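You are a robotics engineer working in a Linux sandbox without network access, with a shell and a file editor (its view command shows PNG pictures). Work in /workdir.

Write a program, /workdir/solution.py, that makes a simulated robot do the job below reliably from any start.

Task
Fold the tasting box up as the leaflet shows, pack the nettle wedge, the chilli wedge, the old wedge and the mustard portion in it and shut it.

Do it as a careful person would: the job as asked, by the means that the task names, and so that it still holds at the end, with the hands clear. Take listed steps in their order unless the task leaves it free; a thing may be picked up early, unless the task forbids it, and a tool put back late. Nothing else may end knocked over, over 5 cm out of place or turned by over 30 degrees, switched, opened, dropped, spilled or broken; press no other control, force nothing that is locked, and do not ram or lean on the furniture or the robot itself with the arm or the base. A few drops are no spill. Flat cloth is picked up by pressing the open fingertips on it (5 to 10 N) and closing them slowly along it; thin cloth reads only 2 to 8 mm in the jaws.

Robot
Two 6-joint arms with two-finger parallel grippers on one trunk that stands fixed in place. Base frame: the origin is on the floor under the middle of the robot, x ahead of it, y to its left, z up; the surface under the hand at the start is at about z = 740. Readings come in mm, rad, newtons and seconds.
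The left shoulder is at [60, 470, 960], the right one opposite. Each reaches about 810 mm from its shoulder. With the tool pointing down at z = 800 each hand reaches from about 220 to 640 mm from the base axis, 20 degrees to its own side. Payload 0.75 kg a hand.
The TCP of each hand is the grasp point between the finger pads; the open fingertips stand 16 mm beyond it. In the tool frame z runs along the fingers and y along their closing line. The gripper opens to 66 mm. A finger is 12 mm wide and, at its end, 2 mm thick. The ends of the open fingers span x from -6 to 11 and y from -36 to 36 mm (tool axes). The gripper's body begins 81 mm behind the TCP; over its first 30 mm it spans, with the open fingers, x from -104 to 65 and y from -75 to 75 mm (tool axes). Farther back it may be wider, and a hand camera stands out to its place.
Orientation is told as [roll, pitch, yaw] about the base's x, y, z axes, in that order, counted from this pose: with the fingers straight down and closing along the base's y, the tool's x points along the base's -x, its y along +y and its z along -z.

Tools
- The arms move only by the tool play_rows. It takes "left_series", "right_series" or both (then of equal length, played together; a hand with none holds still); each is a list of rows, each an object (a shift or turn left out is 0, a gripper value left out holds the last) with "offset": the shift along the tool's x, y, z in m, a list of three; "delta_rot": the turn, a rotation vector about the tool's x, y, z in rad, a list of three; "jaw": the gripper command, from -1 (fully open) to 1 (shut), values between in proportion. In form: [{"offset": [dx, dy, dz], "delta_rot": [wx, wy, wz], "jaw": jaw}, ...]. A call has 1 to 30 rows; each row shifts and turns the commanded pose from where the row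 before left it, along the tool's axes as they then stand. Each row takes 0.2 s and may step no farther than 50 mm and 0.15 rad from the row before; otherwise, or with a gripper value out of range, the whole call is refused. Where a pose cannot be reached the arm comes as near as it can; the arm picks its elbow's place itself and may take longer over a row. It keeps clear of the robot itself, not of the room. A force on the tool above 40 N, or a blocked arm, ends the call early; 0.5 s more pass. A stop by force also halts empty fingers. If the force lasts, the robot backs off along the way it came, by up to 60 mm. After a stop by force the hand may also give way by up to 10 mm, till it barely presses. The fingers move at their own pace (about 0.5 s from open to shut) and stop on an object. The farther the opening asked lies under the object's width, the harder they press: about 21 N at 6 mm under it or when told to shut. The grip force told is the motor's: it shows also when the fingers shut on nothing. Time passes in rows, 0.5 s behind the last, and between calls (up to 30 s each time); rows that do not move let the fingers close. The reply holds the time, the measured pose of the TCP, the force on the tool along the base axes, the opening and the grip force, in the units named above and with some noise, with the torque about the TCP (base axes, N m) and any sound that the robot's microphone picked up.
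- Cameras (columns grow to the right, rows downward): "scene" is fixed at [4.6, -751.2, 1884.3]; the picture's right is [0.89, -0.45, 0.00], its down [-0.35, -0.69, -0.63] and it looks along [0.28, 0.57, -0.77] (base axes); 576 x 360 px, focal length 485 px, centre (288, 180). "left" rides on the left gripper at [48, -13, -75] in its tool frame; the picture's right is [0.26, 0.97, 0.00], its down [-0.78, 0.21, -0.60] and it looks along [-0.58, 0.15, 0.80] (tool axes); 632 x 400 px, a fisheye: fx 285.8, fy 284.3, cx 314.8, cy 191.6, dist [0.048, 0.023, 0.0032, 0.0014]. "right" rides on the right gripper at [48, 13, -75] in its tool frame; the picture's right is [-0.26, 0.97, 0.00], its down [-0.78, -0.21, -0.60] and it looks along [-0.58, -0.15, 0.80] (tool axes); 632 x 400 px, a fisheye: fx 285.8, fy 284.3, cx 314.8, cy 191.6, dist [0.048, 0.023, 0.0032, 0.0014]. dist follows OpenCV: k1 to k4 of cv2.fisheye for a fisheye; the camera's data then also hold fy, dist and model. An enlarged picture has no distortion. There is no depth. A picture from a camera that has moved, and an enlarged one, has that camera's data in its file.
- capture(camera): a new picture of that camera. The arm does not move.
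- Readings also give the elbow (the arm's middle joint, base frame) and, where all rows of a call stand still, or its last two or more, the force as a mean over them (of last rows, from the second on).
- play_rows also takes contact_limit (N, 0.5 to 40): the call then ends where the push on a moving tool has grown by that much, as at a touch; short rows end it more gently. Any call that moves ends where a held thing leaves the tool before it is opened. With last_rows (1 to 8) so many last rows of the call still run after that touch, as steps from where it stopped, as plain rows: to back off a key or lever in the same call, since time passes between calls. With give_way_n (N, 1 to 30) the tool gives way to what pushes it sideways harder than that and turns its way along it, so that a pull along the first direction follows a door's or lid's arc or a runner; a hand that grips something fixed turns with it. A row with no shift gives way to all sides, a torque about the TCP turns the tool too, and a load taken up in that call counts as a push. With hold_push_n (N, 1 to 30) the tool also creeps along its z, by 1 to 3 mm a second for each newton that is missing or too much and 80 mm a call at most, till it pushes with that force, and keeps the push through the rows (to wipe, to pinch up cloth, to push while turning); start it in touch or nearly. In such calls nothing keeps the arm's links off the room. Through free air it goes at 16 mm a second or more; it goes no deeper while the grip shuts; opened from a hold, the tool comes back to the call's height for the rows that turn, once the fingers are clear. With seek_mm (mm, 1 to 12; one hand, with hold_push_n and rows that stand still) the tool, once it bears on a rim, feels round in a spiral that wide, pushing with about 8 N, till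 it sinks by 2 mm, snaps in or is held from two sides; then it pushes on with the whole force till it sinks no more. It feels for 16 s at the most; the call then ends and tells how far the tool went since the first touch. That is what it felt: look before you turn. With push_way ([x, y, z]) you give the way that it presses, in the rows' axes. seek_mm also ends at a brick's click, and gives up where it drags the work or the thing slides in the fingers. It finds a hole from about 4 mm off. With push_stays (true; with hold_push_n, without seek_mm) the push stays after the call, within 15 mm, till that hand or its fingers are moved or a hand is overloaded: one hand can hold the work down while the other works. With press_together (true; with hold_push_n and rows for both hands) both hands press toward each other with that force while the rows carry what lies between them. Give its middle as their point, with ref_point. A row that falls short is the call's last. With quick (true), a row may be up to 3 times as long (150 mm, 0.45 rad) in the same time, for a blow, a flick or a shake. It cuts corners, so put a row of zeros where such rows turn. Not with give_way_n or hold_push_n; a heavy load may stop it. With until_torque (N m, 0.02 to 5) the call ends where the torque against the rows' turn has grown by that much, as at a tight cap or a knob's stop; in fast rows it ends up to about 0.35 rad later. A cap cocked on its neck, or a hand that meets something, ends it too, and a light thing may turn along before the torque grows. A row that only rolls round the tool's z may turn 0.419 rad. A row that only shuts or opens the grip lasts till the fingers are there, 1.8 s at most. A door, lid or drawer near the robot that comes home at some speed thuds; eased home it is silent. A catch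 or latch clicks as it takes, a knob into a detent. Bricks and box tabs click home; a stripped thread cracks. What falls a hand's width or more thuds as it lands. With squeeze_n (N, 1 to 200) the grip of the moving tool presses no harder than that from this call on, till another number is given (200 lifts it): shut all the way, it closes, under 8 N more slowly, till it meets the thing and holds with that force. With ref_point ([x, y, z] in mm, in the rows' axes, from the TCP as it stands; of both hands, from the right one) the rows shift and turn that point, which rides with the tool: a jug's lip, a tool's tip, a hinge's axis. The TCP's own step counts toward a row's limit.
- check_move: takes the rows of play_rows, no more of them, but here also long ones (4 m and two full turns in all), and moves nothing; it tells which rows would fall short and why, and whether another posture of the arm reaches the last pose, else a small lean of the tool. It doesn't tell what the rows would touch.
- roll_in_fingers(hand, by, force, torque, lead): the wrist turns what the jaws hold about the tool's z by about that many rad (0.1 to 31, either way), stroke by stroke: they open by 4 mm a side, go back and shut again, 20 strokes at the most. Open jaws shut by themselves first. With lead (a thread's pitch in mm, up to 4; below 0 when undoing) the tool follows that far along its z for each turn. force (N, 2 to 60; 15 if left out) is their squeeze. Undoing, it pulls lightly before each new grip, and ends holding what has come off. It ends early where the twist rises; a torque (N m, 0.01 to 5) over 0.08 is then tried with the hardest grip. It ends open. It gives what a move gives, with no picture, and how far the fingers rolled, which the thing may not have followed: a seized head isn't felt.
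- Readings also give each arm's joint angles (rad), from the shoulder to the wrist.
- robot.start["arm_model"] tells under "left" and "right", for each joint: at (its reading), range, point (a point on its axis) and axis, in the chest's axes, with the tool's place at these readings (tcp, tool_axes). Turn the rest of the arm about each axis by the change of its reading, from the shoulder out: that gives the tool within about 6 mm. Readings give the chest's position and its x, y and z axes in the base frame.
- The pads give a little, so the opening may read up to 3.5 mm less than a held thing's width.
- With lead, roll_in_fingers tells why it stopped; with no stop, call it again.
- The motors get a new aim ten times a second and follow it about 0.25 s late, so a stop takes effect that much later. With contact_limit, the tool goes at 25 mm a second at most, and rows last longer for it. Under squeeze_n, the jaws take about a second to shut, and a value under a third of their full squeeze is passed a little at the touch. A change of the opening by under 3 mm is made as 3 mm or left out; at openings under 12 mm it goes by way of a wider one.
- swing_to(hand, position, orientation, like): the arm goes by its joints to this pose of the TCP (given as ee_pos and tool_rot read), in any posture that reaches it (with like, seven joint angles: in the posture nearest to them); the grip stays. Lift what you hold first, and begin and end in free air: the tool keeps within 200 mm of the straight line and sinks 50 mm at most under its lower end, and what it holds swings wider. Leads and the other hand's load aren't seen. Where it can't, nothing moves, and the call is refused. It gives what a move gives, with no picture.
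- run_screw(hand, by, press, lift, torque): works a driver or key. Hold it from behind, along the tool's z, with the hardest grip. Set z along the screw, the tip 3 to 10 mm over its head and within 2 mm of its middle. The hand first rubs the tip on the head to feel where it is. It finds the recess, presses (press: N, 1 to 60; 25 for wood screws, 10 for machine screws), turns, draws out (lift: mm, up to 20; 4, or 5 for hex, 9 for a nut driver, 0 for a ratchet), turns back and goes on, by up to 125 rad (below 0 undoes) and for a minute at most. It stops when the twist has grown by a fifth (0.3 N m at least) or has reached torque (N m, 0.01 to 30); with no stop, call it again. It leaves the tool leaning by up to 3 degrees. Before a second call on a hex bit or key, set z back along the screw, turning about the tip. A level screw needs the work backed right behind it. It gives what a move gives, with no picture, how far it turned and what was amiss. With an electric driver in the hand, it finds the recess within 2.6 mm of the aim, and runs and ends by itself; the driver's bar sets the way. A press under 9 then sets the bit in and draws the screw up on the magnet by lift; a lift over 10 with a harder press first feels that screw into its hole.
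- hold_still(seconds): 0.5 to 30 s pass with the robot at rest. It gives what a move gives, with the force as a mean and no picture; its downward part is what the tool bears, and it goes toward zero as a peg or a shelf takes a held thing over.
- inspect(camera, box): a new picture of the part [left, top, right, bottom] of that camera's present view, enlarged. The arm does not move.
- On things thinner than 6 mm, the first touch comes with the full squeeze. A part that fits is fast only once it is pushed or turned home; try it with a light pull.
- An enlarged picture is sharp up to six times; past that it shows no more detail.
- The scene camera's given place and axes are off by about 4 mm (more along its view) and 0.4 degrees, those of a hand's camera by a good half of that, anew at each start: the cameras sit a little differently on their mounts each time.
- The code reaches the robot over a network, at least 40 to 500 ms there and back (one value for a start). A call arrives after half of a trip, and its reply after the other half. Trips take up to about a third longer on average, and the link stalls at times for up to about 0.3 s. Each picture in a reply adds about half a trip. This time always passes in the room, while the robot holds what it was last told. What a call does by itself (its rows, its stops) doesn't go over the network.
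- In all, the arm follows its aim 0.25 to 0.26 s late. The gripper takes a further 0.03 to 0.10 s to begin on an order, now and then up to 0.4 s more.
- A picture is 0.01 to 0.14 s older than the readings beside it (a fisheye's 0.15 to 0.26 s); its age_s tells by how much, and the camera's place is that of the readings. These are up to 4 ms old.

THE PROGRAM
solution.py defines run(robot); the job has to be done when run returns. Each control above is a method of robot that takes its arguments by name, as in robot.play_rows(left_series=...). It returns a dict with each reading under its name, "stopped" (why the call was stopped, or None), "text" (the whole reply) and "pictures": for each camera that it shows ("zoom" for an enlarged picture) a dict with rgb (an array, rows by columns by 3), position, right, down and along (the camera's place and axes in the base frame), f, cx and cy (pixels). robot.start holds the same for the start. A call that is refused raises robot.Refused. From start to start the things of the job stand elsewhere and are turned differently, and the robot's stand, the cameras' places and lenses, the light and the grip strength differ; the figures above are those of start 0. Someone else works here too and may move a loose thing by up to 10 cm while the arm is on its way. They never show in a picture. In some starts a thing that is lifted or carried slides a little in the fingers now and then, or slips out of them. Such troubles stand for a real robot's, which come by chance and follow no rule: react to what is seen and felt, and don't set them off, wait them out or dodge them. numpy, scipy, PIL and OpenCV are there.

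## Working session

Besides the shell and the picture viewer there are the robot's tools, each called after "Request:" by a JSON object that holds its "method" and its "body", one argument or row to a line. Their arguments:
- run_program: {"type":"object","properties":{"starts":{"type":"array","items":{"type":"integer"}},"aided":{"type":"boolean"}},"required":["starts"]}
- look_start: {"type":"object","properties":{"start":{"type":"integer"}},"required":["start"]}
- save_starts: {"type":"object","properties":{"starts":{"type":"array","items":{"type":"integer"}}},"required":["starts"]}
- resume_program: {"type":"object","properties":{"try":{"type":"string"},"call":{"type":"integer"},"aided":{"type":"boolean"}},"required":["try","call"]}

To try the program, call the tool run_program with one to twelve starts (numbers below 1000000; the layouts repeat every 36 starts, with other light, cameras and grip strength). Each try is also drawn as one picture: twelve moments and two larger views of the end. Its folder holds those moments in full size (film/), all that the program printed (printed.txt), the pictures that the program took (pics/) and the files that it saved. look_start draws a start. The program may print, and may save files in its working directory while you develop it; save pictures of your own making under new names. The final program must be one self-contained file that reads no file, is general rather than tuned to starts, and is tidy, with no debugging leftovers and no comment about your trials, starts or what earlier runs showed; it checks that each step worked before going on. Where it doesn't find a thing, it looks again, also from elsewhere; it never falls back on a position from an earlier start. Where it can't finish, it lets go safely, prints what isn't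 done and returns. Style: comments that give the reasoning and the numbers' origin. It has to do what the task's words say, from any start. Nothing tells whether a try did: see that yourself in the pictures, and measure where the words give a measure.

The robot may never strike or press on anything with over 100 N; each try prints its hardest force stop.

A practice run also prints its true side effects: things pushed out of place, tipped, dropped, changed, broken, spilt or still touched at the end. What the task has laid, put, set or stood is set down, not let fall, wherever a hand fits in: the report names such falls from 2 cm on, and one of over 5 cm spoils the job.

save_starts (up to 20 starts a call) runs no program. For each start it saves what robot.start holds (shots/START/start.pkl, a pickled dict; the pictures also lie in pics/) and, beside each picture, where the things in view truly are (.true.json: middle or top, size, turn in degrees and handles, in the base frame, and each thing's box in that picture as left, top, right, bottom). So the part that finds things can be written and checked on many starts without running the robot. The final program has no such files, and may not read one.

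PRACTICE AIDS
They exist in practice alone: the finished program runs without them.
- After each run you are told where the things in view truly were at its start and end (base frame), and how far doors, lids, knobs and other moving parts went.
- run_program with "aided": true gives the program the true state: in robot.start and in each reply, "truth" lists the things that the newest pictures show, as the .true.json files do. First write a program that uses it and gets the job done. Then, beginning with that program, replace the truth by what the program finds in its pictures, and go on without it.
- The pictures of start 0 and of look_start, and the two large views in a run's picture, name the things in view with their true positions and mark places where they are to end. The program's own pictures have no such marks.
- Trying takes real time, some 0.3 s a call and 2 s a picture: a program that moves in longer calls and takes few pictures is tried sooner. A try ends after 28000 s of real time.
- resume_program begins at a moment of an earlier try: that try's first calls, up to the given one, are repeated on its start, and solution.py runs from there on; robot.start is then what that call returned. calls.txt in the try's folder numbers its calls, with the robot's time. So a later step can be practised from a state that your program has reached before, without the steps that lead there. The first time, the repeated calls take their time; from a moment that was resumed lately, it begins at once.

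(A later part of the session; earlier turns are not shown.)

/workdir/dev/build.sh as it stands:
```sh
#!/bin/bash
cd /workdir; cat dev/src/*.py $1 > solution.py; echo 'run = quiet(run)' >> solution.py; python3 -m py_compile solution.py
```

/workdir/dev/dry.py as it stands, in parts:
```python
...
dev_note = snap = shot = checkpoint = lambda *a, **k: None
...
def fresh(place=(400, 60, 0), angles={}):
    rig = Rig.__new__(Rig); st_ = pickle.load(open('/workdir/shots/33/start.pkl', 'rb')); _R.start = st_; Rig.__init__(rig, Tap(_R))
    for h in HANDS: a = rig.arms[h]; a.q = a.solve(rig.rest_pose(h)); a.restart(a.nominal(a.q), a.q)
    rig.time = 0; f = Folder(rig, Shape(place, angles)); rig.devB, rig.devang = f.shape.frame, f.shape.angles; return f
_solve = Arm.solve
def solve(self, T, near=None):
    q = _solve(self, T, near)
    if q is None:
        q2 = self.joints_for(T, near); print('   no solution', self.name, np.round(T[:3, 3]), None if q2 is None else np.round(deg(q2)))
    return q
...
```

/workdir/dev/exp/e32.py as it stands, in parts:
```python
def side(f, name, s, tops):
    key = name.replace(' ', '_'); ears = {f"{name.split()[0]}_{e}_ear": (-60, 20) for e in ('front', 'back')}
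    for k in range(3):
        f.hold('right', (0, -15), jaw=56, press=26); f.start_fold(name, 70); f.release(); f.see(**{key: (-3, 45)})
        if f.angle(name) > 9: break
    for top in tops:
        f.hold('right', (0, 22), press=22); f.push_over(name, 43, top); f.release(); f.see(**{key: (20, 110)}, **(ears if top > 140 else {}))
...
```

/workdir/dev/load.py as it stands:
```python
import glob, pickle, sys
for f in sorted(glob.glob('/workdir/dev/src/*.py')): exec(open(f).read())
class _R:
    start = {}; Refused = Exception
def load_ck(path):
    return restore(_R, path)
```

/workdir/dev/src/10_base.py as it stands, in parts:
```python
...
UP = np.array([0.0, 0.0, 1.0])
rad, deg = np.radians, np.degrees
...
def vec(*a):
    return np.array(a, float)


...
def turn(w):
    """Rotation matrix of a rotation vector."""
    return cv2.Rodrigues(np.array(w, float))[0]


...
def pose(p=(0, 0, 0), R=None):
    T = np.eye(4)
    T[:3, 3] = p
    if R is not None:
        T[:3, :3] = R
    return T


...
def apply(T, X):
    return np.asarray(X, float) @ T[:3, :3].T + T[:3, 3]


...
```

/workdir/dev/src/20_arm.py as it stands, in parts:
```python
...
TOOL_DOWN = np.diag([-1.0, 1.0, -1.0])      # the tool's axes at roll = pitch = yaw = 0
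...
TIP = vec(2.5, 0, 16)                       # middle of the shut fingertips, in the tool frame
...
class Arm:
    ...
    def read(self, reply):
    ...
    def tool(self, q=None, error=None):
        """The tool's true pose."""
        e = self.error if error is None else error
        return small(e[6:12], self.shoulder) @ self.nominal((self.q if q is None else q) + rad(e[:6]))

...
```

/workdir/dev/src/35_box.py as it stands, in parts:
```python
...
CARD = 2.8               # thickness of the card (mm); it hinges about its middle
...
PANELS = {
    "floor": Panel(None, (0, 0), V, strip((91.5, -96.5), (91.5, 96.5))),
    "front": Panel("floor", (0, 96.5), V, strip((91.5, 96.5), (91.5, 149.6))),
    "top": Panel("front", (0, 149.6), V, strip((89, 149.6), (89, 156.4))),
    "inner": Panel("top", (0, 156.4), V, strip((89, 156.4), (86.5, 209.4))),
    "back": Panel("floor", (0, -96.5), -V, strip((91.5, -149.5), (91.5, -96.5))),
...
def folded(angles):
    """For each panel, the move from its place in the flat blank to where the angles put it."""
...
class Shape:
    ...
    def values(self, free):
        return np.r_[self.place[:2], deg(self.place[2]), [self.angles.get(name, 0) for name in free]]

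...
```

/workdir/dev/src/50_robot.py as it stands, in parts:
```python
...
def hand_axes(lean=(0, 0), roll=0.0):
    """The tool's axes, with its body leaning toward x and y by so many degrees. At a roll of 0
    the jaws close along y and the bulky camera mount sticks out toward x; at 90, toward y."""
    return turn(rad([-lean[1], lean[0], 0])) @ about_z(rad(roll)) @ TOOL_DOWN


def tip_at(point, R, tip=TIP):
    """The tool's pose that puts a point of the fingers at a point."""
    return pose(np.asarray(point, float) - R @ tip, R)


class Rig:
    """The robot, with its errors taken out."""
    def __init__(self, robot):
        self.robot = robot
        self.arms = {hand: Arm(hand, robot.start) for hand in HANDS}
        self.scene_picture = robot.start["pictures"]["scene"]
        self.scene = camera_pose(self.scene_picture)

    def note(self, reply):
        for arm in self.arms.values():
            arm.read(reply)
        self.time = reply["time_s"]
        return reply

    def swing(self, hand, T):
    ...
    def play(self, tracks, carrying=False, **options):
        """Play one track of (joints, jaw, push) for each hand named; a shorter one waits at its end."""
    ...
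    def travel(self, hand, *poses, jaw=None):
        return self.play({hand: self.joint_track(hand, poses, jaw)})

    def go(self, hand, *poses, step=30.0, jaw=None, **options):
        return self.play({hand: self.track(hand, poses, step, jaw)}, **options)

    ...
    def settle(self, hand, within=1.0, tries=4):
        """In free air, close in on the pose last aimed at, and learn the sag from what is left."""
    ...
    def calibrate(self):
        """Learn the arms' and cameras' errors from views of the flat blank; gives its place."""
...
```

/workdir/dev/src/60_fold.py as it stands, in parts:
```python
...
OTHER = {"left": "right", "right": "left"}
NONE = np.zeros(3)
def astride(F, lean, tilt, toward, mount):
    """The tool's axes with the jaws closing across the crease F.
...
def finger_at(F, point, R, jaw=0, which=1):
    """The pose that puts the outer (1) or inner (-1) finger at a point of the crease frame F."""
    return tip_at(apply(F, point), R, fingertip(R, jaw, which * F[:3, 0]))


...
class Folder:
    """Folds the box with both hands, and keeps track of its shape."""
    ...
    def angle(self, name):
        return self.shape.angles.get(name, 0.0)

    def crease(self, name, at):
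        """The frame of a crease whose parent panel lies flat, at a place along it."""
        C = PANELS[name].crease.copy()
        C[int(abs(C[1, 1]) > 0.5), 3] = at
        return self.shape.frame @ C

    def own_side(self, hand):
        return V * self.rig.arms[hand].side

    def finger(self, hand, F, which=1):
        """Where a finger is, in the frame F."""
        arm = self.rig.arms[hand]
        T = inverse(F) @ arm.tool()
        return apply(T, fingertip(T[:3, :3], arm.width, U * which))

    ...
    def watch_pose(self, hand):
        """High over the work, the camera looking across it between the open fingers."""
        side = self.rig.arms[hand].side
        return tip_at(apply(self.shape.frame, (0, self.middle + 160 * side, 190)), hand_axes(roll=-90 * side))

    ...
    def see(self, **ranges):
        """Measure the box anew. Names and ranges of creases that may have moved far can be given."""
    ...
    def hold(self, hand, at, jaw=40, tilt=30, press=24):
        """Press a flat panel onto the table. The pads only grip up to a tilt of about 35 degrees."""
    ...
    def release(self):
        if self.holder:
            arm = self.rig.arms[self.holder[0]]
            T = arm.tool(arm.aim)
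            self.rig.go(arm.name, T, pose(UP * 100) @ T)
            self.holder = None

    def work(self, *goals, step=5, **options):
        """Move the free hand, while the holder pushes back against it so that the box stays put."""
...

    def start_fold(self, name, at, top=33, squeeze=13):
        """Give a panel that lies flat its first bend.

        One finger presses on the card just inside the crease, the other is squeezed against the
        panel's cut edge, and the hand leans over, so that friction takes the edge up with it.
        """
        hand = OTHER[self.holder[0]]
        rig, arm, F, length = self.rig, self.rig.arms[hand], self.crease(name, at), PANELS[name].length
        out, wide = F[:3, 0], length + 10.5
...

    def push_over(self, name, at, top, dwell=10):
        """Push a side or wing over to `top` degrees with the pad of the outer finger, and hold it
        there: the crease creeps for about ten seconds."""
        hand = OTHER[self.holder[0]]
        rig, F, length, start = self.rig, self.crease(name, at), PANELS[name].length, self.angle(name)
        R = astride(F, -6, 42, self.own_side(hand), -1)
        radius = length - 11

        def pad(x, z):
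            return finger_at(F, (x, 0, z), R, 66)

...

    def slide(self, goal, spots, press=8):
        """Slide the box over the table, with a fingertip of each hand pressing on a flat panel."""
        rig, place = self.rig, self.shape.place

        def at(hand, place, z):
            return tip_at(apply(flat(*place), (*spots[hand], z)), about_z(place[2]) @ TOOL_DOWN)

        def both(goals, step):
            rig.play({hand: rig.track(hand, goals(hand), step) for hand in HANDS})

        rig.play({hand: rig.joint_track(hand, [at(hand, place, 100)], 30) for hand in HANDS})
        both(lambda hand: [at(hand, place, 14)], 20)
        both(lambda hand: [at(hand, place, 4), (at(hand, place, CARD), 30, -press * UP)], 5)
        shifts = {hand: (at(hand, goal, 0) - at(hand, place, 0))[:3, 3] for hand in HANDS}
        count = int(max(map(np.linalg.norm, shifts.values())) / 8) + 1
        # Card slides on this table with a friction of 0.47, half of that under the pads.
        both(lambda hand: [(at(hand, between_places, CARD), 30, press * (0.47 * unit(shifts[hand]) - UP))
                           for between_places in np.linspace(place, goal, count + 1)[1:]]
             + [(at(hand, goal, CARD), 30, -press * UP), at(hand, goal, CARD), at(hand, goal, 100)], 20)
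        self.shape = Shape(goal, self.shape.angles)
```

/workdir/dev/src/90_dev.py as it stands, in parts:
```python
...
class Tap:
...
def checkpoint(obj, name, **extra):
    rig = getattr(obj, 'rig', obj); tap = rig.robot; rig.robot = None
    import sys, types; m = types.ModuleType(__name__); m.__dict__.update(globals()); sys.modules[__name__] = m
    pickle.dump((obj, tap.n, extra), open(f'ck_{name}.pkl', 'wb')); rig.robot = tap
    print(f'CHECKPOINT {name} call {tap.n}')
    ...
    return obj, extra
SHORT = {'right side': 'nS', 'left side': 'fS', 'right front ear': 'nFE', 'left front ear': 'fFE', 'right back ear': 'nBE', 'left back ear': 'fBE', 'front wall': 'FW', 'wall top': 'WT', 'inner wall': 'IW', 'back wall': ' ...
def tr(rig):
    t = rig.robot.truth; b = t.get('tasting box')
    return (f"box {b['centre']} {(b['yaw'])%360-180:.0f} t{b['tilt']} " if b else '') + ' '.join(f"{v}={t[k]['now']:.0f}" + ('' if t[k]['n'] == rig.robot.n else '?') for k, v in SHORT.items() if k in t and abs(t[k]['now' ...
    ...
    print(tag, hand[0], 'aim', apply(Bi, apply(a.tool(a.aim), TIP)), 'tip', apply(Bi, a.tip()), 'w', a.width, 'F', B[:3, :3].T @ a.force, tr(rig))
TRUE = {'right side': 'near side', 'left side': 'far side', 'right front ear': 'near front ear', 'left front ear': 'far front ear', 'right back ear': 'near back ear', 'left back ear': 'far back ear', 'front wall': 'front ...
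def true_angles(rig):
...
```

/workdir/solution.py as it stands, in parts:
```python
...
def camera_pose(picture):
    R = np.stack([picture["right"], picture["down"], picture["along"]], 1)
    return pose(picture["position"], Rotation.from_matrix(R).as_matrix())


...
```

```bash
cd /workdir; python3 - <<'E'
p='/workdir/dev/src/60_fold.py'; s=open(p).read()
s=s.replace('''        return tip_at(apply(self.shape.frame, (0, self.middle + 160 * side, 190)), hand_axes(roll=-90 * side))''',
'''        point = apply(self.shape.frame, (-20, self.middle + 135 * side, 230))
        return tip_at(point, hand_axes((0, 15 * side), -90 * side))''')
s=s.replace(s[s.index("    def start_fold"):s.index("    def push_over")],'''    def start_fold(self, name, at, top=30):
        """Give a panel that lies flat its first bend.

        One finger presses on the card just inside the crease, the other is squeezed against the
        panel's cut edge, and the hand leans over, so that friction takes the edge up with it.
        """
        hand = OTHER[self.holder[0]]
        rig, arm, F, length = self.rig, self.rig.arms[hand], self.crease(name, at), PANELS[name].length
        out, wide = F[:3, 0], length + 10.5
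        # The jaws are never told to shut, so that they do not snap if the edge slips off the pad.
        tight = length - 12
        toward = self.own_side(hand) if abs(out[0]) > 0.5 else U

        def outer(x, z, lean=-4):
            return finger_at(F, (x, 0, z), astride(F, lean, 0, toward, 1), wide, 1)

        above = outer(length - 15, 80, 0)
        rig.travel(hand, above, jaw=wide)
        rig.go(hand, outer(length + 5, 25), outer(length + 5, 6), step=20)
        rig.settle(hand, 0.8)
        # The edge is only 2.8 mm high, so the outer finger feels for it along the table.
        feel = -4 * UP - 5 * out
        self.work((outer(length + 5, 1), wide, NONE), (outer(length + 4, 0), wide, -4 * UP),
                  *[(outer(length, 0), wide, feel)] * 3)
        edge = self.finger(hand, F)[0]
        dev_note(self, hand, F, 'edge')

        def inner(lean):
            return finger_at(F, (edge - wide, 0, CARD), astride(F, lean, 0, toward, 1), wide, -1)

        self.work((outer(edge, 0, -3), wide, feel), *[(inner(-2), wide, feel - 4 * UP)] * 2)
        self.work(*[(inner(-2), tight, feel - 4 * UP)] * 6, squeeze_n=5)
        push = -24 * UP - 3 * out
        self.work((inner(-0.5), tight, -12 * UP - 4 * out), (inner(0), tight, push))
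        # The edge creeps along the pad all the while, so the rest is done in one go.
        leans = [lean for lean in range(3, top + 1, 3) if arm.solve(inner(lean + 1), arm.aim) is not None]
        self.work(*[(inner(lean), tight, push) for lean in [0, 0] + leans], step=8, squeeze_n=13)
        dev_note(self, hand, F, f'top {leans[-1]}')
        self.work((inner(leans[-1] * 0.7), tight, push), (inner(leans[-1] * 0.4), tight, -12 * UP), step=8)
        dev_note(self, hand, F, f'back')
        T, wide = arm.tool(), min(arm.width + 8, 66)
        self.work(*[(T, wide, -12 * UP)] * 3, (T, wide, NONE), (pose(UP * 30) @ T, wide, NONE),
                  step=15, squeeze_n=200)
        rig.go(hand, above)

''')
s=s.replace('''    def slide(self''','''    def fold_ear(self, name):
        """Swing an ear of a standing side round to 150 degrees, from where it springs back to 85.

        The pad pushes low down: higher up it would tip the side in and jam the ear on the floor.
        """
        hand = OTHER[self.holder[0]]
        rig, frame, start = self.rig, self.shape.frame, self.angle(name) - 8
        s, t = np.sign(PANELS[name].crease[:2, 3])
        jaw, radius = 50, 47

        def arc(angle, clear=0, up=0):
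            c, n = np.cos(rad(angle)), np.sin(rad(angle))
            normal = vec(s * c, t * n, 0)
            lean = np.interp(angle, (0, 90, 160), (7, 0, -17))
            R = turn(rad([0, lean * s, 0])) @ hand_axes((0, 36 * t), -90 * t)
            # The pad meets the ear with a corner: it is 14 mm wide and 2 mm thick.
            off = 7 * abs(R[:, 0] @ normal) + 2 * max(-c, 0) + CARD / 2 + clear
            point = vec(s * (92.5 - radius * n), t * (93.2 + radius * c), 13 + angle / 20 + up)
            return frame @ tip_at(point + off * normal, R, TIP + (0, np.sign(R[0, 1] * s) * jaw / 2, 0))

        rig.travel(hand, arc(start, 17, 65), jaw=jaw)
        rig.go(hand, arc(start, 15), step=20)
        rig.go(hand, *[arc(angle) for angle in np.linspace(start, 160, 14)], step=8)
        dev_note(self, hand, frame, 'round')
        rig.note(rig.robot.hold_still(seconds=1))
        rig.go(hand, *[arc(angle) for angle in (140, 120, 100, 80, 65)], arc(65, 0, 70), step=20)

    def nudge(self, name):
        """Stand a side upright again; friction in its crease leaves it some 8 degrees of play."""
        hand = OTHER[self.holder[0]]
        rig, s, t = self.rig, np.sign(PANELS[name].crease[0, 3]), self.rig.arms[hand].side
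        R = hand_axes((5 * s, 30 * t), -90 * t)

        def at(clear, z):
            return self.shape.frame @ tip_at((s * (93 + clear), 45 * t, z), R, TIP + (0, np.sign(R[0, 1] * s) * 33, 0))

        rig.travel(hand, at(22, 90), jaw=66)
        rig.go(hand, at(22, 38), step=20)
        rig.go(hand, at(-3, 38), at(-3, 38), step=6)
        dev_note(self, hand, self.shape.frame, 'nudge')
        rig.go(hand, at(15, 38), at(15, 90), step=20)

    def lift_edge(self, name, length, top=45, push=6):
        """Raise a long panel by the friction of a pad on its edge; its long lever makes that light."""
        hand = OTHER[self.holder[0]]
        rig, F = self.rig, self.crease(name, 0)

        def at(angle, clear=0, force=0, down=0, up=0):
            c, s = np.cos(rad(angle)), np.sin(rad(angle))
            R = turn(F[:3, 1] * rad(4 - 0.3 * angle)) @ self.shape.frame[:3, :3] @ TOOL_DOWN
            point = ((length + clear) * c + CARD / 2 * s, 0, CARD / 2 * (1 - c) + (length + clear) * s + up)
            return finger_at(F, point, R, 66), 66, -force * (F[:3, 0] * c + UP * s) - down * UP

        rig.travel(hand, at(0, 8, up=100)[0], jaw=66)
        rig.go(hand, at(0, 6, up=10), step=20)
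        rig.settle(hand, 0.8)
        self.work(at(0, 5, up=1), at(0, 4, 0, 3), at(0, 0, 2, 3), *[at(0, 0, push + 2, 3)] * 2)
        dev_note(self, hand, F, 'edge')
        self.work(*[at(angle, 0, push) for angle in np.arange(4.5, top + 1, 4.5)], step=6)
        dev_note(self, hand, F, 'top')
        self.work(at(top - 10, 0, push / 2), at(top - 20, 8), at(top - 20, 10, up=60), step=12)

    def roll_front(self):
        """Stand the front wall up, roll the inner wall over the ears and press its tabs home.

        The inner finger leads the inner wall all the way; the outer one ends behind the front wall.
        """
        rig, frame, hand = self.rig, self.shape.frame, "left"
        F = self.crease("front", 0)

        def at(v, z, lean, wide, down=0):
            R = hand_axes((0, lean))
            return frame @ tip_at((0, v, z), R, TIP - (0, wide / 2, 0)), wide, -down * UP

        def behind(front, top, inner, along, *rest):
            move = folded({"front": front, "top": top, "inner": inner})["inner"]
            return at(*apply(move, (0, 156.4 + along, -1))[1:], *rest)

        rig.travel(hand, at(240, 90, 40, 0)[0], jaw=0)
        rig.go(hand, at(222, 8, 40, 0), step=20)
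        rig.go(hand, at(200, 5, 40, 0), *[behind(front, 8, 7, along, 38, wide) for front, along, wide in (
            (10, 45, 0), (25, 43, 12), (40, 43, 30), (55, 43, 45), (72, 43, 60), (90, 43, 62))], step=6)
        dev_note(self, hand, F, 'up')
        # The wall top folds first, to its limit of 98 degrees, and only then the inner wall.
        rig.go(hand, *[behind(91, top, inner, 45, lean, wide) for top, inner, lean, wide in (
            (20, 12, 38, 62), (40, 12, 36, 65), (60, 12, 30, 65), (80, 12, 18, 62), (96, 14, 10, 56))], step=5)
        dev_note(self, hand, F, 'over')
        for inner, lean, wide, down in ((25, 4, 51, 3), (35, 0, 45, 5), (42, 0, 41, 6), (48, 0, 37, 7), (54, 0, 32, 8), (54, 0, 32, 12)):
            rig.go(hand, behind(91, 98, inner, 46, lean, wide, down), step=5)
        dev_note(self, hand, F, 'down')
        # Pinching the two walls together swings the tabs along the floor to their slots.
        for wide in (30, 26, 22, 18, 14, 10):
            rig.go(hand, at(99.5 - wide, 9, 0, wide), step=6)
        T = at(89.5, 9, 0, 10)[0]
        rig.go(hand, *[(T, 0, NONE)] * 5)
        dev_note(self, hand, F, 'pinch')
        T, clicks = rig.arms[hand].tool(), rig.clicks
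        for force in (10, 15, 20, 25, 30):
            rig.go(hand, (T, 0, -force * UP))
            if rig.clicks > clicks + 1:
                break
        dev_note(self, hand, F, f'home {force}')
        T = rig.arms[hand].tool()
        rig.go(hand, (T, 0, NONE), *[(T, 25, NONE)] * 3, pose(UP * 90) @ T)

    def slide(self''')
open(p,'w').write(s)
p='/workdir/dev/src/50_robot.py'; s=open(p).read()
s=s.replace('''        self.time = reply["time_s"]
''','''        self.time = reply["time_s"]
        self.clicks += sum(line.count("click") for line in reply["text"].splitlines() if line.startswith("heard"))
''').replace('''        self.scene = camera_pose(self.scene_picture)

''','''        self.scene = camera_pose(self.scene_picture)
        self.time, self.clicks = 0.0, 0

''')
open(p,'w').write(s)
E
grep -h -i heard runs/053_start33/log.txt runs/053_start33/printed.txt | head -3
cat > dev/exp/e33.py <<'E'
def side(f, name):
    key = name.replace(' ', '_'); ears = {f"{name.split()[0]}_{e}_ear": (-60, 20) for e in ('front', 'back')}
    for k in range(4):
        if f.angle(name) > 9: break
        f.hold('right', (0, -15), jaw=56, press=26); f.start_fold(name, 70); f.release(); f.see(**{key: (-3, 45)})
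    f.hold('right', (0, 22), press=22); f.push_over(name, 43, 152); f.release(); f.see(**{key: (20, 110)}, **ears)
def ears(f):
    f.hold('left', (0, 50), jaw=60, tilt=22, press=22)
    for w in ('far', 'near'): f.fold_ear(w + ' back ear')
    f.release(); f.see(far_side=(70, 100), near_side=(70, 100), far_back_ear=(-30, 120), near_back_ear=(-30, 120))
    f.hold('right', (0, -35), jaw=50, tilt=22, press=22)
    for w in ('far', 'near'): f.fold_ear(w + ' front ear')
    for w in ('far', 'near'): f.nudge(w + ' side')
    f.release(); f.see(far_side=(70, 100), near_side=(70, 100), far_front_ear=(-30, 120), near_front_ear=(-30, 120))
LOCKED = {'front': 89.5, 'top': 81, 'inner': 99, 'near front ear': 90, 'far front ear': 90}
def front(f):
    for k in range(3):
        f.hold('right', (0, -35), jaw=50, tilt=22, press=24); f.lift_edge('front', 112.9); f.release(); f.see(front=(-3, 45))
        if f.angle('front') > 6: break
    checkpoint(f, 'edge')
    f.hold('right', (0, -35), jaw=50, tilt=22, press=24); f.roll_front(); f.release()
    f.shape.angles.update(LOCKED); f.fixed = list(LOCKED)[1:]; f.see(front=(40, 95))
def run(robot):
    rig = Rig(Tap(robot)); rig.mute = True
    f = Folder(rig, rig.calibrate()); goal = vec(400, 60, 0) + np.r_[rig.arms['left'].error[6:8], 0]; print(f.shape.values([]), tr(rig))
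    for k in range(3):
        if np.abs((f.shape.place - goal) * (1, 1, 200)).max() < 5: break
        f.slide(goal, {'left': (20, 150), 'right': (30, -230)}); f.see()
    checkpoint(f, 'drag')
    side(f, 'far side'); side(f, 'near side')
    checkpoint(f, 'sides')
    ears(f)
    checkpoint(f, 'ears')
    front(f)
    checkpoint(f, 'front')
E
sed -i 's/    rig.time = 0; f = Folder/    f = Folder/' dev/dry.py
python3 dev/dry.py dev/exp/e33.py "f=fresh(); f.see(); side(f,'far side'); print('near'); side(f,'near side'); print('ears'); ears(f); print('front'); front(f); print(f.rig.time, f.rig.robot.n)"; dev/build.sh dev/exp/e33.py
```

```text
   call 350 play_rows ['heard: click, click'] None
   !! call 11 {'l.cam-r.cam': 10, 'r.cam-l.cam': 9}
   !! call 12 {'l.cam-r.cam': 10, 'r.cam-l.cam': 10}
near
   !! call 47 {'l.cam-r.cam': 10, 'r.cam-l.cam': 9}
   !! call 48 {'l.cam-r.cam': 10, 'r.cam-l.cam': 10}
ears
   !! call 89 {'r.fbase-near back ear': 10}
front
   !! call 110 {'r.fbase-near back ear': 10}
   !! call 120 {'r.fbase-near back ear': 10}
   !! call 126 {'l.rail-r.cam': 6, 'r.cam-l.rail': 6, 'r.fbase-near back ear': 10}
   !! call 127 {'l.rail-r.cam': 7, 'r.cam-l.rail': 7, 'r.fbase-near back ear': 10}
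   !! call 128 {'l.rail-r.cam': 9, 'r.cam-l.rail': 9, 'r.fbase-near back ear': 10}
   !! call 129 {'r.fbase-near back ear': 10}
379.09999999999894 145
left [ -58.  -11.   44. -122.   19. -164.] [ -5.  63. 142.  39.  79. 162.]
right [  17.  -10.   53.    1.   16. -137.] [ 53.  60. 121. 102.  73. 134.]
```

Request:
{"method": "run_program", "body": {
  "starts": [3,12,34,14],
  "aided": true
}}

```text
start 3: the program ran to its end; ended at 768 s after 361 calls; force stops 0; side effects: none; picture: runs/062_start3/film.png
truly, at the start (base frame, mm): tasting box middle [448.0, 100.0, 741.0], turned -177.0 degrees; nettle wedge middle [562.0, 390.0, 752.0], turned -35.0 degrees; tasting box inside top [448.0, 98.0, 743.0], turned -177.0 degrees; chilli wedge middle [410.0, 439.0, 752.0], turned 139.0 degrees; old wedge middle [377.0, -422.0, 752.0], turned -114.0 degrees; mustard portion middle [697.0, -453.0, 752.0], turned -32.0 degrees; tasting box right lid wing middle [354.0, -151.0, 741.0], turned to 0.0 degrees (shut 90.0, open 0.0); tasting box right front ear middle [323.0, 216.0, 741.0], turned to -0.0 degrees (shut 90.0, open 0.0); tasting box right back ear middle [337.0, -29.0, 741.0], turned to 0.0 degrees (shut 90.0, open 0.0); tasting box right side middle [330.0, 93.0, 741.0], turned to 0.0 degrees (shut 90.0, open 0.0); tasting box lid middle [461.0, -141.0, 741.0], turned to 0.0 degrees (shut 90.0, open 0.0); tasting box front wall middle [441.0, 223.0, 741.0], turned to -0.0 degrees (shut 90.0, open 0.0); tasting box back wall middle [455.0, -23.0, 741.0], turned to -0.0 degrees (shut 90.0, open 0.0); tasting box wall top middle [439.0, 253.0, 741.0], turned to -0.0 degrees (shut 90.0, open 0.0); tasting box lid flap middle [467.0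, -254.0, 741.0], turned to 0.0 degrees (shut 90.0, open 0.0); tasting box inner wall middle [438.0, 282.0, 741.0], turned to -0.0 degrees (shut 90.0, open 0.0)
truly, at the end (base frame, mm): tasting box middle [405.0, 64.0, 742.0], turned -179.0 degrees; nettle wedge middle [562.0, 390.0, 752.0], turned -35.0 degrees; tasting box inside top [405.0, 62.0, 743.0], turned -179.0 degrees; chilli wedge middle [410.0, 439.0, 752.0], turned 139.0 degrees; old wedge middle [377.0, -422.0, 752.0], turned -114.0 degrees; mustard portion middle [697.0, -453.0, 752.0], turned -32.0 degrees; tasting box right front ear middle [341.0, 159.0, 768.0], turned to 83.2 degrees (shut 90.0, open 0.0); tasting box right back ear middle [345.0, -34.0, 768.0], turned to 84.0 degrees (shut 90.0, open 0.0); tasting box left back ear middle [469.0, -29.0, 768.0], turned to 87.0 degrees (shut 90.0, open 0.0); tasting box left front ear middle [465.0, 160.0, 768.0], turned to 86.7 degrees (shut 90.0, open 0.0); tasting box back wall middle [408.0, -59.0, 741.0], turned to -0.0 degrees (shut 90.0, open 0.0); tasting box front wall middle [402.0, 187.0, 742.0], turned to 0.3 degrees (shut 90.0, open 0.0); tasting box wall top middle [402.0, 217.0, 742.0], turned to -0.2 degrees (shut 90.0, open 0.0); tasting box inner wall middle [401.0, 247.0, 742.0], turned to -0.3 degrees (shut 90.0, open 0.0); tasting box right side middle [314.0, 62.0, 768.0], turned to 90.3 degrees (shut 90.0, open 0.0); tasting box lid middle [410.0, -177.0, 741.0], turned to 0.0 degrees (shut 90.0, open 0.0)
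truly, parts that move: tasting box right lid wing turns from 90 (shut) to 0 (open) degrees: 0 at the start, 0 to 0 on the way, 0 at the end; tasting box right front ear turns from 90 (shut) to 0 (open) degrees: -0 at the start, -44.9 to 151.3 on the way, 83.2 at the end; tasting box right back ear turns from 90 (shut) to 0 (open) degrees: 0 at the start, -44.8 to 153.5 on the way, 84 at the end; tasting box right side turns from 90 (shut) to 0 (open) degrees: 0 at the start, 0 to 150.9 on the way, 90.3 at the end; tasting box lid turns from 90 (shut) to 0 (open) degrees: 0 at the start, 0 to 0 on the way, 0 at the end; tasting box front wall turns from 90 (shut) to 0 (open) degrees: -0 at the start, -0 to 0.4 on the way, 0.3 at the end; tasting box back wall turns from 90 (shut) to 0 (open) degrees: -0 at the start, -0 to -0 on the way, -0 at the end; tasting box wall top turns from 90 (shut) to 0 (open) degrees: -0 at the start, -0.5 to -0 on the way, -0.2 at the end
SEE 361 [406.4  62.9   1.5] n389 fS=91(90) fBE=89(87) nS=91(90) nBE=87(84) FW=38(0) box [405.0, 64.0, 742.0] 1 t0 nS
CHECKPOINT front call 361

start 12: the program ran to its end; ended at 653 s after 341 calls; force stops 0; side effects: none; picture: runs/062_start12/film.png
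truly, at the start (base frame, mm): tasting box middle [476.0, 30.0, 741.0], turned -176.0 degrees; nettle wedge middle [631.0, 374.0, 752.0], turned 144.0 degrees; tasting box inside top [476.0, 28.0, 743.0], turned -176.0 degrees; chilli wedge middle [477.0, 384.0, 752.0], turned 13.0 degrees; old wedge middle [637.0, -422.0, 752.0], turned 125.0 degrees; mustard portion middle [459.0, -405.0, 752.0], turned -174.0 degrees; tasting box right front ear middle [349.0, 143.0, 741.0], turned to -0.0 degrees (shut 90.0, open 0.0); tasting box wall top middle [464.0, 182.0, 741.0], turned to -0.0 degrees (shut 90.0, open 0.0); tasting box right back ear middle [367.0, -101.0, 741.0], turned to 0.0 degrees (shut 90.0, open 0.0); tasting box inner wall middle [462.0, 212.0, 741.0], turned to -0.0 degrees (shut 90.0, open 0.0); tasting box front wall middle [466.0, 153.0, 741.0], turned to -0.0 degrees (shut 90.0, open 0.0); tasting box right lid wing middle [386.0, -222.0, 741.0], turned to 0.0 degrees (shut 90.0, open 0.0); tasting box right side middle [358.0, 21.0, 741.0], turned to 0.0 degrees (shut 90.0, open 0.0); tasting box back wall middle [485.0, -93.0, 741.0], turned to -0.0 degrees (shut 90.0, open 0.0); tasting box lid middle [494.0, -211.0, 741.0], turned to 0.0 degrees (shut 90.0, open 0.0); tasting box left front ear middle [584.0, 161.0, 741.0], turned to -0.0 degrees (shut 90.0, open 0.0)
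truly, at the end (base frame, mm): tasting box middle [404.0, 52.0, 742.0], turned -179.0 degrees; nettle wedge middle [631.0, 374.0, 752.0], turned 144.0 degrees; tasting box inside top [404.0, 50.0, 743.0], turned -179.0 degrees; chilli wedge middle [477.0, 384.0, 752.0], turned 13.0 degrees; old wedge middle [637.0, -422.0, 752.0], turned 125.0 degrees; mustard portion middle [459.0, -405.0, 752.0], turned -174.0 degrees; tasting box right back ear middle [343.0, -46.0, 768.0], turned to 82.5 degrees (shut 90.0, open 0.0); tasting box right front ear middle [340.0, 148.0, 768.0], turned to 83.2 degrees (shut 90.0, open 0.0); tasting box left back ear middle [468.0, -42.0, 768.0], turned to 85.6 degrees (shut 90.0, open 0.0); tasting box left front ear middle [465.0, 148.0, 768.0], turned to 85.7 degrees (shut 90.0, open 0.0); tasting box back wall middle [406.0, -71.0, 742.0], turned to -0.0 degrees (shut 90.0, open 0.0); tasting box front wall middle [402.0, 175.0, 742.0], turned to 0.0 degrees (shut 90.0, open 0.0); tasting box wall top middle [401.0, 205.0, 742.0], turned to 0.1 degrees (shut 90.0, open 0.0); tasting box inner wall middle [401.0, 235.0, 742.0], turned to -0.1 degrees (shut 90.0, open 0.0); tasting box right side middle [313.0, 51.0, 768.0], turned to 90.3 degrees (shut 90.0, open 0.0); tasting box lid middle [408.0, -189.0, 741.0], turned to 0.0 degrees (shut 90.0, open 0.0)
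truly, parts that move: tasting box right front ear turns from 90 (shut) to 0 (open) degrees: -0 at the start, -45.3 to 155.5 on the way, 83.2 at the end; tasting box wall top turns from 90 (shut) to 0 (open) degrees: -0 at the start, -0.3 to 0.1 on the way, 0.1 at the end; tasting box right back ear turns from 90 (shut) to 0 (open) degrees: 0 at the start, -45.3 to 152.1 on the way, 82.5 at the end; tasting box inner wall turns from 90 (shut) to 0 (open) degrees: -0 at the start, -0.3 to -0 on the way, -0.1 at the end; tasting box front wall turns from 90 (shut) to 0 (open) degrees: -0 at the start, -0 to 0.4 on the way, 0 at the end; tasting box right lid wing turns from 90 (shut) to 0 (open) degrees: 0 at the start, 0 to 0 on the way, 0 at the end; tasting box right side turns from 90 (shut) to 0 (open) degrees: 0 at the start, 0 to 151 on the way, 90.3 at the end; tasting box back wall turns from 90 (shut) to 0 (open) degrees: -0 at the start, -0 to 0.1 on the way, -0 at the end
SEE 341 [397.4  51.8   1.1] n396 fS=91(89) fBE=85(86) nS=90(90) nBE=88(82) FW=34(0) box [404.0, 52.0, 742.0] 1 t0 nS
CHECKPOINT front call 341

start 34: the program ran to its end; ended at 429 s after 243 calls; force stops 1, the hardest at 51 N; side effects: wj box is still touched; wj box right front ear is still touched; picture: runs/062_start34/film.png
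truly, at the start (base frame, mm): tasting box middle [477.0, 76.0, 741.0], turned 171.0 degrees; nettle wedge middle [554.0, 429.0, 752.0], turned -11.0 degrees; tasting box inside top [477.0, 74.0, 743.0], turned 171.0 degrees; chilli wedge middle [437.0, 359.0, 752.0], turned 164.0 degrees; old wedge middle [643.0, -465.0, 752.0], turned -121.0 degrees; mustard portion middle [536.0, -506.0, 752.0], turned 140.0 degrees; tasting box right front ear middle [379.0, 215.0, 741.0], turned to -0.0 degrees (shut 90.0, open 0.0); tasting box right side middle [360.0, 94.0, 741.0], turned to 0.0 degrees (shut 90.0, open 0.0); tasting box front wall middle [496.0, 198.0, 741.0], turned to -0.0 degrees (shut 90.0, open 0.0); tasting box wall top middle [500.0, 227.0, 741.0], turned to -0.0 degrees (shut 90.0, open 0.0); tasting box inner wall middle [505.0, 256.0, 741.0], turned to -0.0 degrees (shut 90.0, open 0.0); tasting box right back ear middle [342.0, -27.0, 741.0], turned to 0.0 degrees (shut 90.0, open 0.0); tasting box right lid wing middle [333.0, -150.0, 741.0], turned to 0.0 degrees (shut 90.0, open 0.0); tasting box left front ear middle [612.0, 179.0, 741.0], turned to -0.0 degrees (shut 90.0, open 0.0); tasting box back wall middle [458.0, -46.0, 741.0], turned to -0.0 degrees (shut 90.0, open 0.0); tasting box left side middle [594.0, 58.0, 741.0], turned to 0.0 degrees (shut 90.0, open 0.0)
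truly, at the end (base frame, mm): tasting box middle [398.0, 58.0, 742.0], turned -180.0 degrees; nettle wedge middle [554.0, 429.0, 752.0], turned -11.0 degrees; tasting box inside top [398.0, 57.0, 743.0], turned -180.0 degrees; chilli wedge middle [437.0, 359.0, 752.0], turned 164.0 degrees; old wedge middle [643.0, -465.0, 752.0], turned -121.0 degrees; mustard portion middle [536.0, -506.0, 752.0], turned 140.0 degrees; tasting box right front ear middle [283.0, 177.0, 762.0], turned to -31.3 degrees (shut 90.0, open 0.0); tasting box back wall middle [398.0, -65.0, 742.0], turned to 0.1 degrees (shut 90.0, open 0.0); tasting box left back ear middle [466.0, -38.0, 773.0], turned to 83.6 degrees (shut 90.0, open 0.0); tasting box right back ear middle [325.0, -38.0, 776.0], turned to 83.8 degrees (shut 90.0, open 0.0); tasting box left side middle [494.0, 58.0, 768.0], turned to 79.2 degrees (shut 90.0, open 0.0); tasting box right side middle [298.0, 58.0, 767.0], turned to 71.2 degrees (shut 90.0, open 0.0); tasting box wall top middle [398.0, 212.0, 742.0], turned to -0.1 degrees (shut 90.0, open 0.0); tasting box front wall middle [398.0, 182.0, 742.0], turned to 0.1 degrees (shut 90.0, open 0.0); tasting box inner wall middle [398.0, 241.0, 742.0], turned to 0.0 degrees (shut 90.0, open 0.0); tasting box left front ear middle [465.0, 153.0, 773.0], turned to 86.6 degrees (shut 90.0, open 0.0)
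truly, parts that move: tasting box right front ear turns from 90 (shut) to 0 (open) degrees: -0 at the start, -57.2 to -0 on the way, -31.3 at the end; tasting box right side turns from 90 (shut) to 0 (open) degrees: 0 at the start, -0.1 to 154.4 on the way, 71.2 at the end; tasting box front wall turns from 90 (shut) to 0 (open) degrees: -0 at the start, -0 to 0.1 on the way, 0.1 at the end; tasting box wall top turns from 90 (shut) to 0 (open) degrees: -0 at the start, -0.1 to -0 on the way, -0.1 at the end; tasting box inner wall turns from 90 (shut) to 0 (open) degrees: -0 at the start, -0 to 0.1 on the way, 0 at the end; tasting box right back ear turns from 90 (shut) to 0 (open) degrees: 0 at the start, -57.1 to 154.4 on the way, 83.8 at the end; tasting box right lid wing turns from 90 (shut) to 0 (open) degrees: 0 at the start, 0 to 0.1 on the way, 0 at the end; tasting box left front ear turns from 90 (shut) to 0 (open) degrees: -0 at the start, -66.6 to 159.8 on the way, 86.6 at the end

start 14: the program ran to its end; ended at 711 s after 374 calls; force stops 0; side effects: none; picture: runs/062_start14/film.png
truly, at the start (base frame, mm): tasting box middle [412.0, -4.0, 741.0], turned 179.0 degrees; nettle wedge middle [637.0, 342.0, 752.0], turned 44.0 degrees; tasting box inside top [412.0, -6.0, 743.0], turned 179.0 degrees; chilli wedge middle [366.0, 346.0, 752.0], turned -72.0 degrees; old wedge middle [591.0, -335.0, 752.0], turned -16.0 degrees; mustard portion middle [565.0, -430.0, 752.0], turned 162.0 degrees; tasting box right back ear middle [292.0, -125.0, 741.0], turned to 0.0 degrees (shut 90.0, open 0.0); tasting box back wall middle [410.0, -128.0, 741.0], turned to -0.0 degrees (shut 90.0, open 0.0); tasting box right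 side middle [294.0, -3.0, 741.0], turned to 0.0 degrees (shut 90.0, open 0.0); tasting box right lid wing middle [300.0, -248.0, 741.0], turned to 0.0 degrees (shut 90.0, open 0.0); tasting box lid middle [408.0, -246.0, 741.0], turned to 0.0 degrees (shut 90.0, open 0.0); tasting box left back ear middle [528.0, -129.0, 741.0], turned to 0.0 degrees (shut 90.0, open 0.0); tasting box right front ear middle [296.0, 120.0, 741.0], turned to -0.0 degrees (shut 90.0, open 0.0); tasting box left side middle [530.0, -6.0, 741.0], turned to 0.0 degrees (shut 90.0, open 0.0); tasting box left lid wing middle [516.0, -251.0, 741.0], turned to 0.0 degrees (shut 90.0, open 0.0); tasting box front wall middle [414.0, 119.0, 741.0], turned to -0.0 degrees (shut 90.0, open 0.0)
truly, at the end (base frame, mm): tasting box middle [405.0, 60.0, 742.0], turned 180.0 degrees; nettle wedge middle [637.0, 342.0, 752.0], turned 44.0 degrees; tasting box inside top [405.0, 58.0, 743.0], turned 180.0 degrees; chilli wedge middle [366.0, 346.0, 752.0], turned -72.0 degrees; old wedge middle [591.0, -335.0, 752.0], turned -16.0 degrees; mustard portion middle [565.0, -430.0, 752.0], turned 162.0 degrees; tasting box right back ear middle [342.0, -37.0, 769.0], turned to 81.2 degrees (shut 90.0, open 0.0); tasting box right front ear middle [344.0, 156.0, 769.0], turned to 84.1 degrees (shut 90.0, open 0.0); tasting box left back ear middle [467.0, -37.0, 768.0], turned to 84.7 degrees (shut 90.0, open 0.0); tasting box left front ear middle [469.0, 155.0, 768.0], turned to 84.9 degrees (shut 90.0, open 0.0); tasting box back wall middle [404.0, -64.0, 742.0], turned to 0.0 degrees (shut 90.0, open 0.0); tasting box front wall middle [407.0, 183.0, 742.0], turned to 0.0 degrees (shut 90.0, open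 0.0); tasting box wall top middle [407.0, 213.0, 742.0], turned to 0.0 degrees (shut 90.0, open 0.0); tasting box inner wall middle [407.0, 242.0, 742.0], turned to -0.1 degrees (shut 90.0, open 0.0); tasting box right side middle [314.0, 61.0, 768.0], turned to 89.0 degrees (shut 90.0, open 0.0); tasting box lid middle [403.0, -182.0, 742.0], turned to -0.0 degrees (shut 90.0, open 0.0)
truly, parts that move: tasting box right back ear turns from 90 (shut) to 0 (open) degrees: 0 at the start, -44.4 to 151.1 on the way, 81.2 at the end; tasting box back wall turns from 90 (shut) to 0 (open) degrees: -0 at the start, -0 to -0 on the way, 0 at the end; tasting box right side turns from 90 (shut) to 0 (open) degrees: 0 at the start, 0 to 150.8 on the way, 89 at the end; tasting box right lid wing turns from 90 (shut) to 0 (open) degrees: 0 at the start, 0 to 0 on the way, 0 at the end; tasting box lid turns from 90 (shut) to 0 (open) degrees: 0 at the start, 0 to 0 on the way, -0 at the end; tasting box left back ear turns from 90 (shut) to 0 (open) degrees: 0 at the start, -45.4 to 156.3 on the way, 84.7 at the end; tasting box right front ear turns from 90 (shut) to 0 (open) degrees: -0 at the start, -44.4 to 154.4 on the way, 84.1 at the end; tasting box left side turns from 90 (shut) to 0 (open) degrees: 0 at the start, 0 to 151.1 on the way, 89.5 at the end
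SEE 374 [407.9  57.2  -0.4] n425 fS=91(90) fBE=85(85) nS=89(89) nBE=77(81) FW=38(0) box [405.0, 60.0, 742.0] 0 t0 nS
CHECKPOINT front call 374
```

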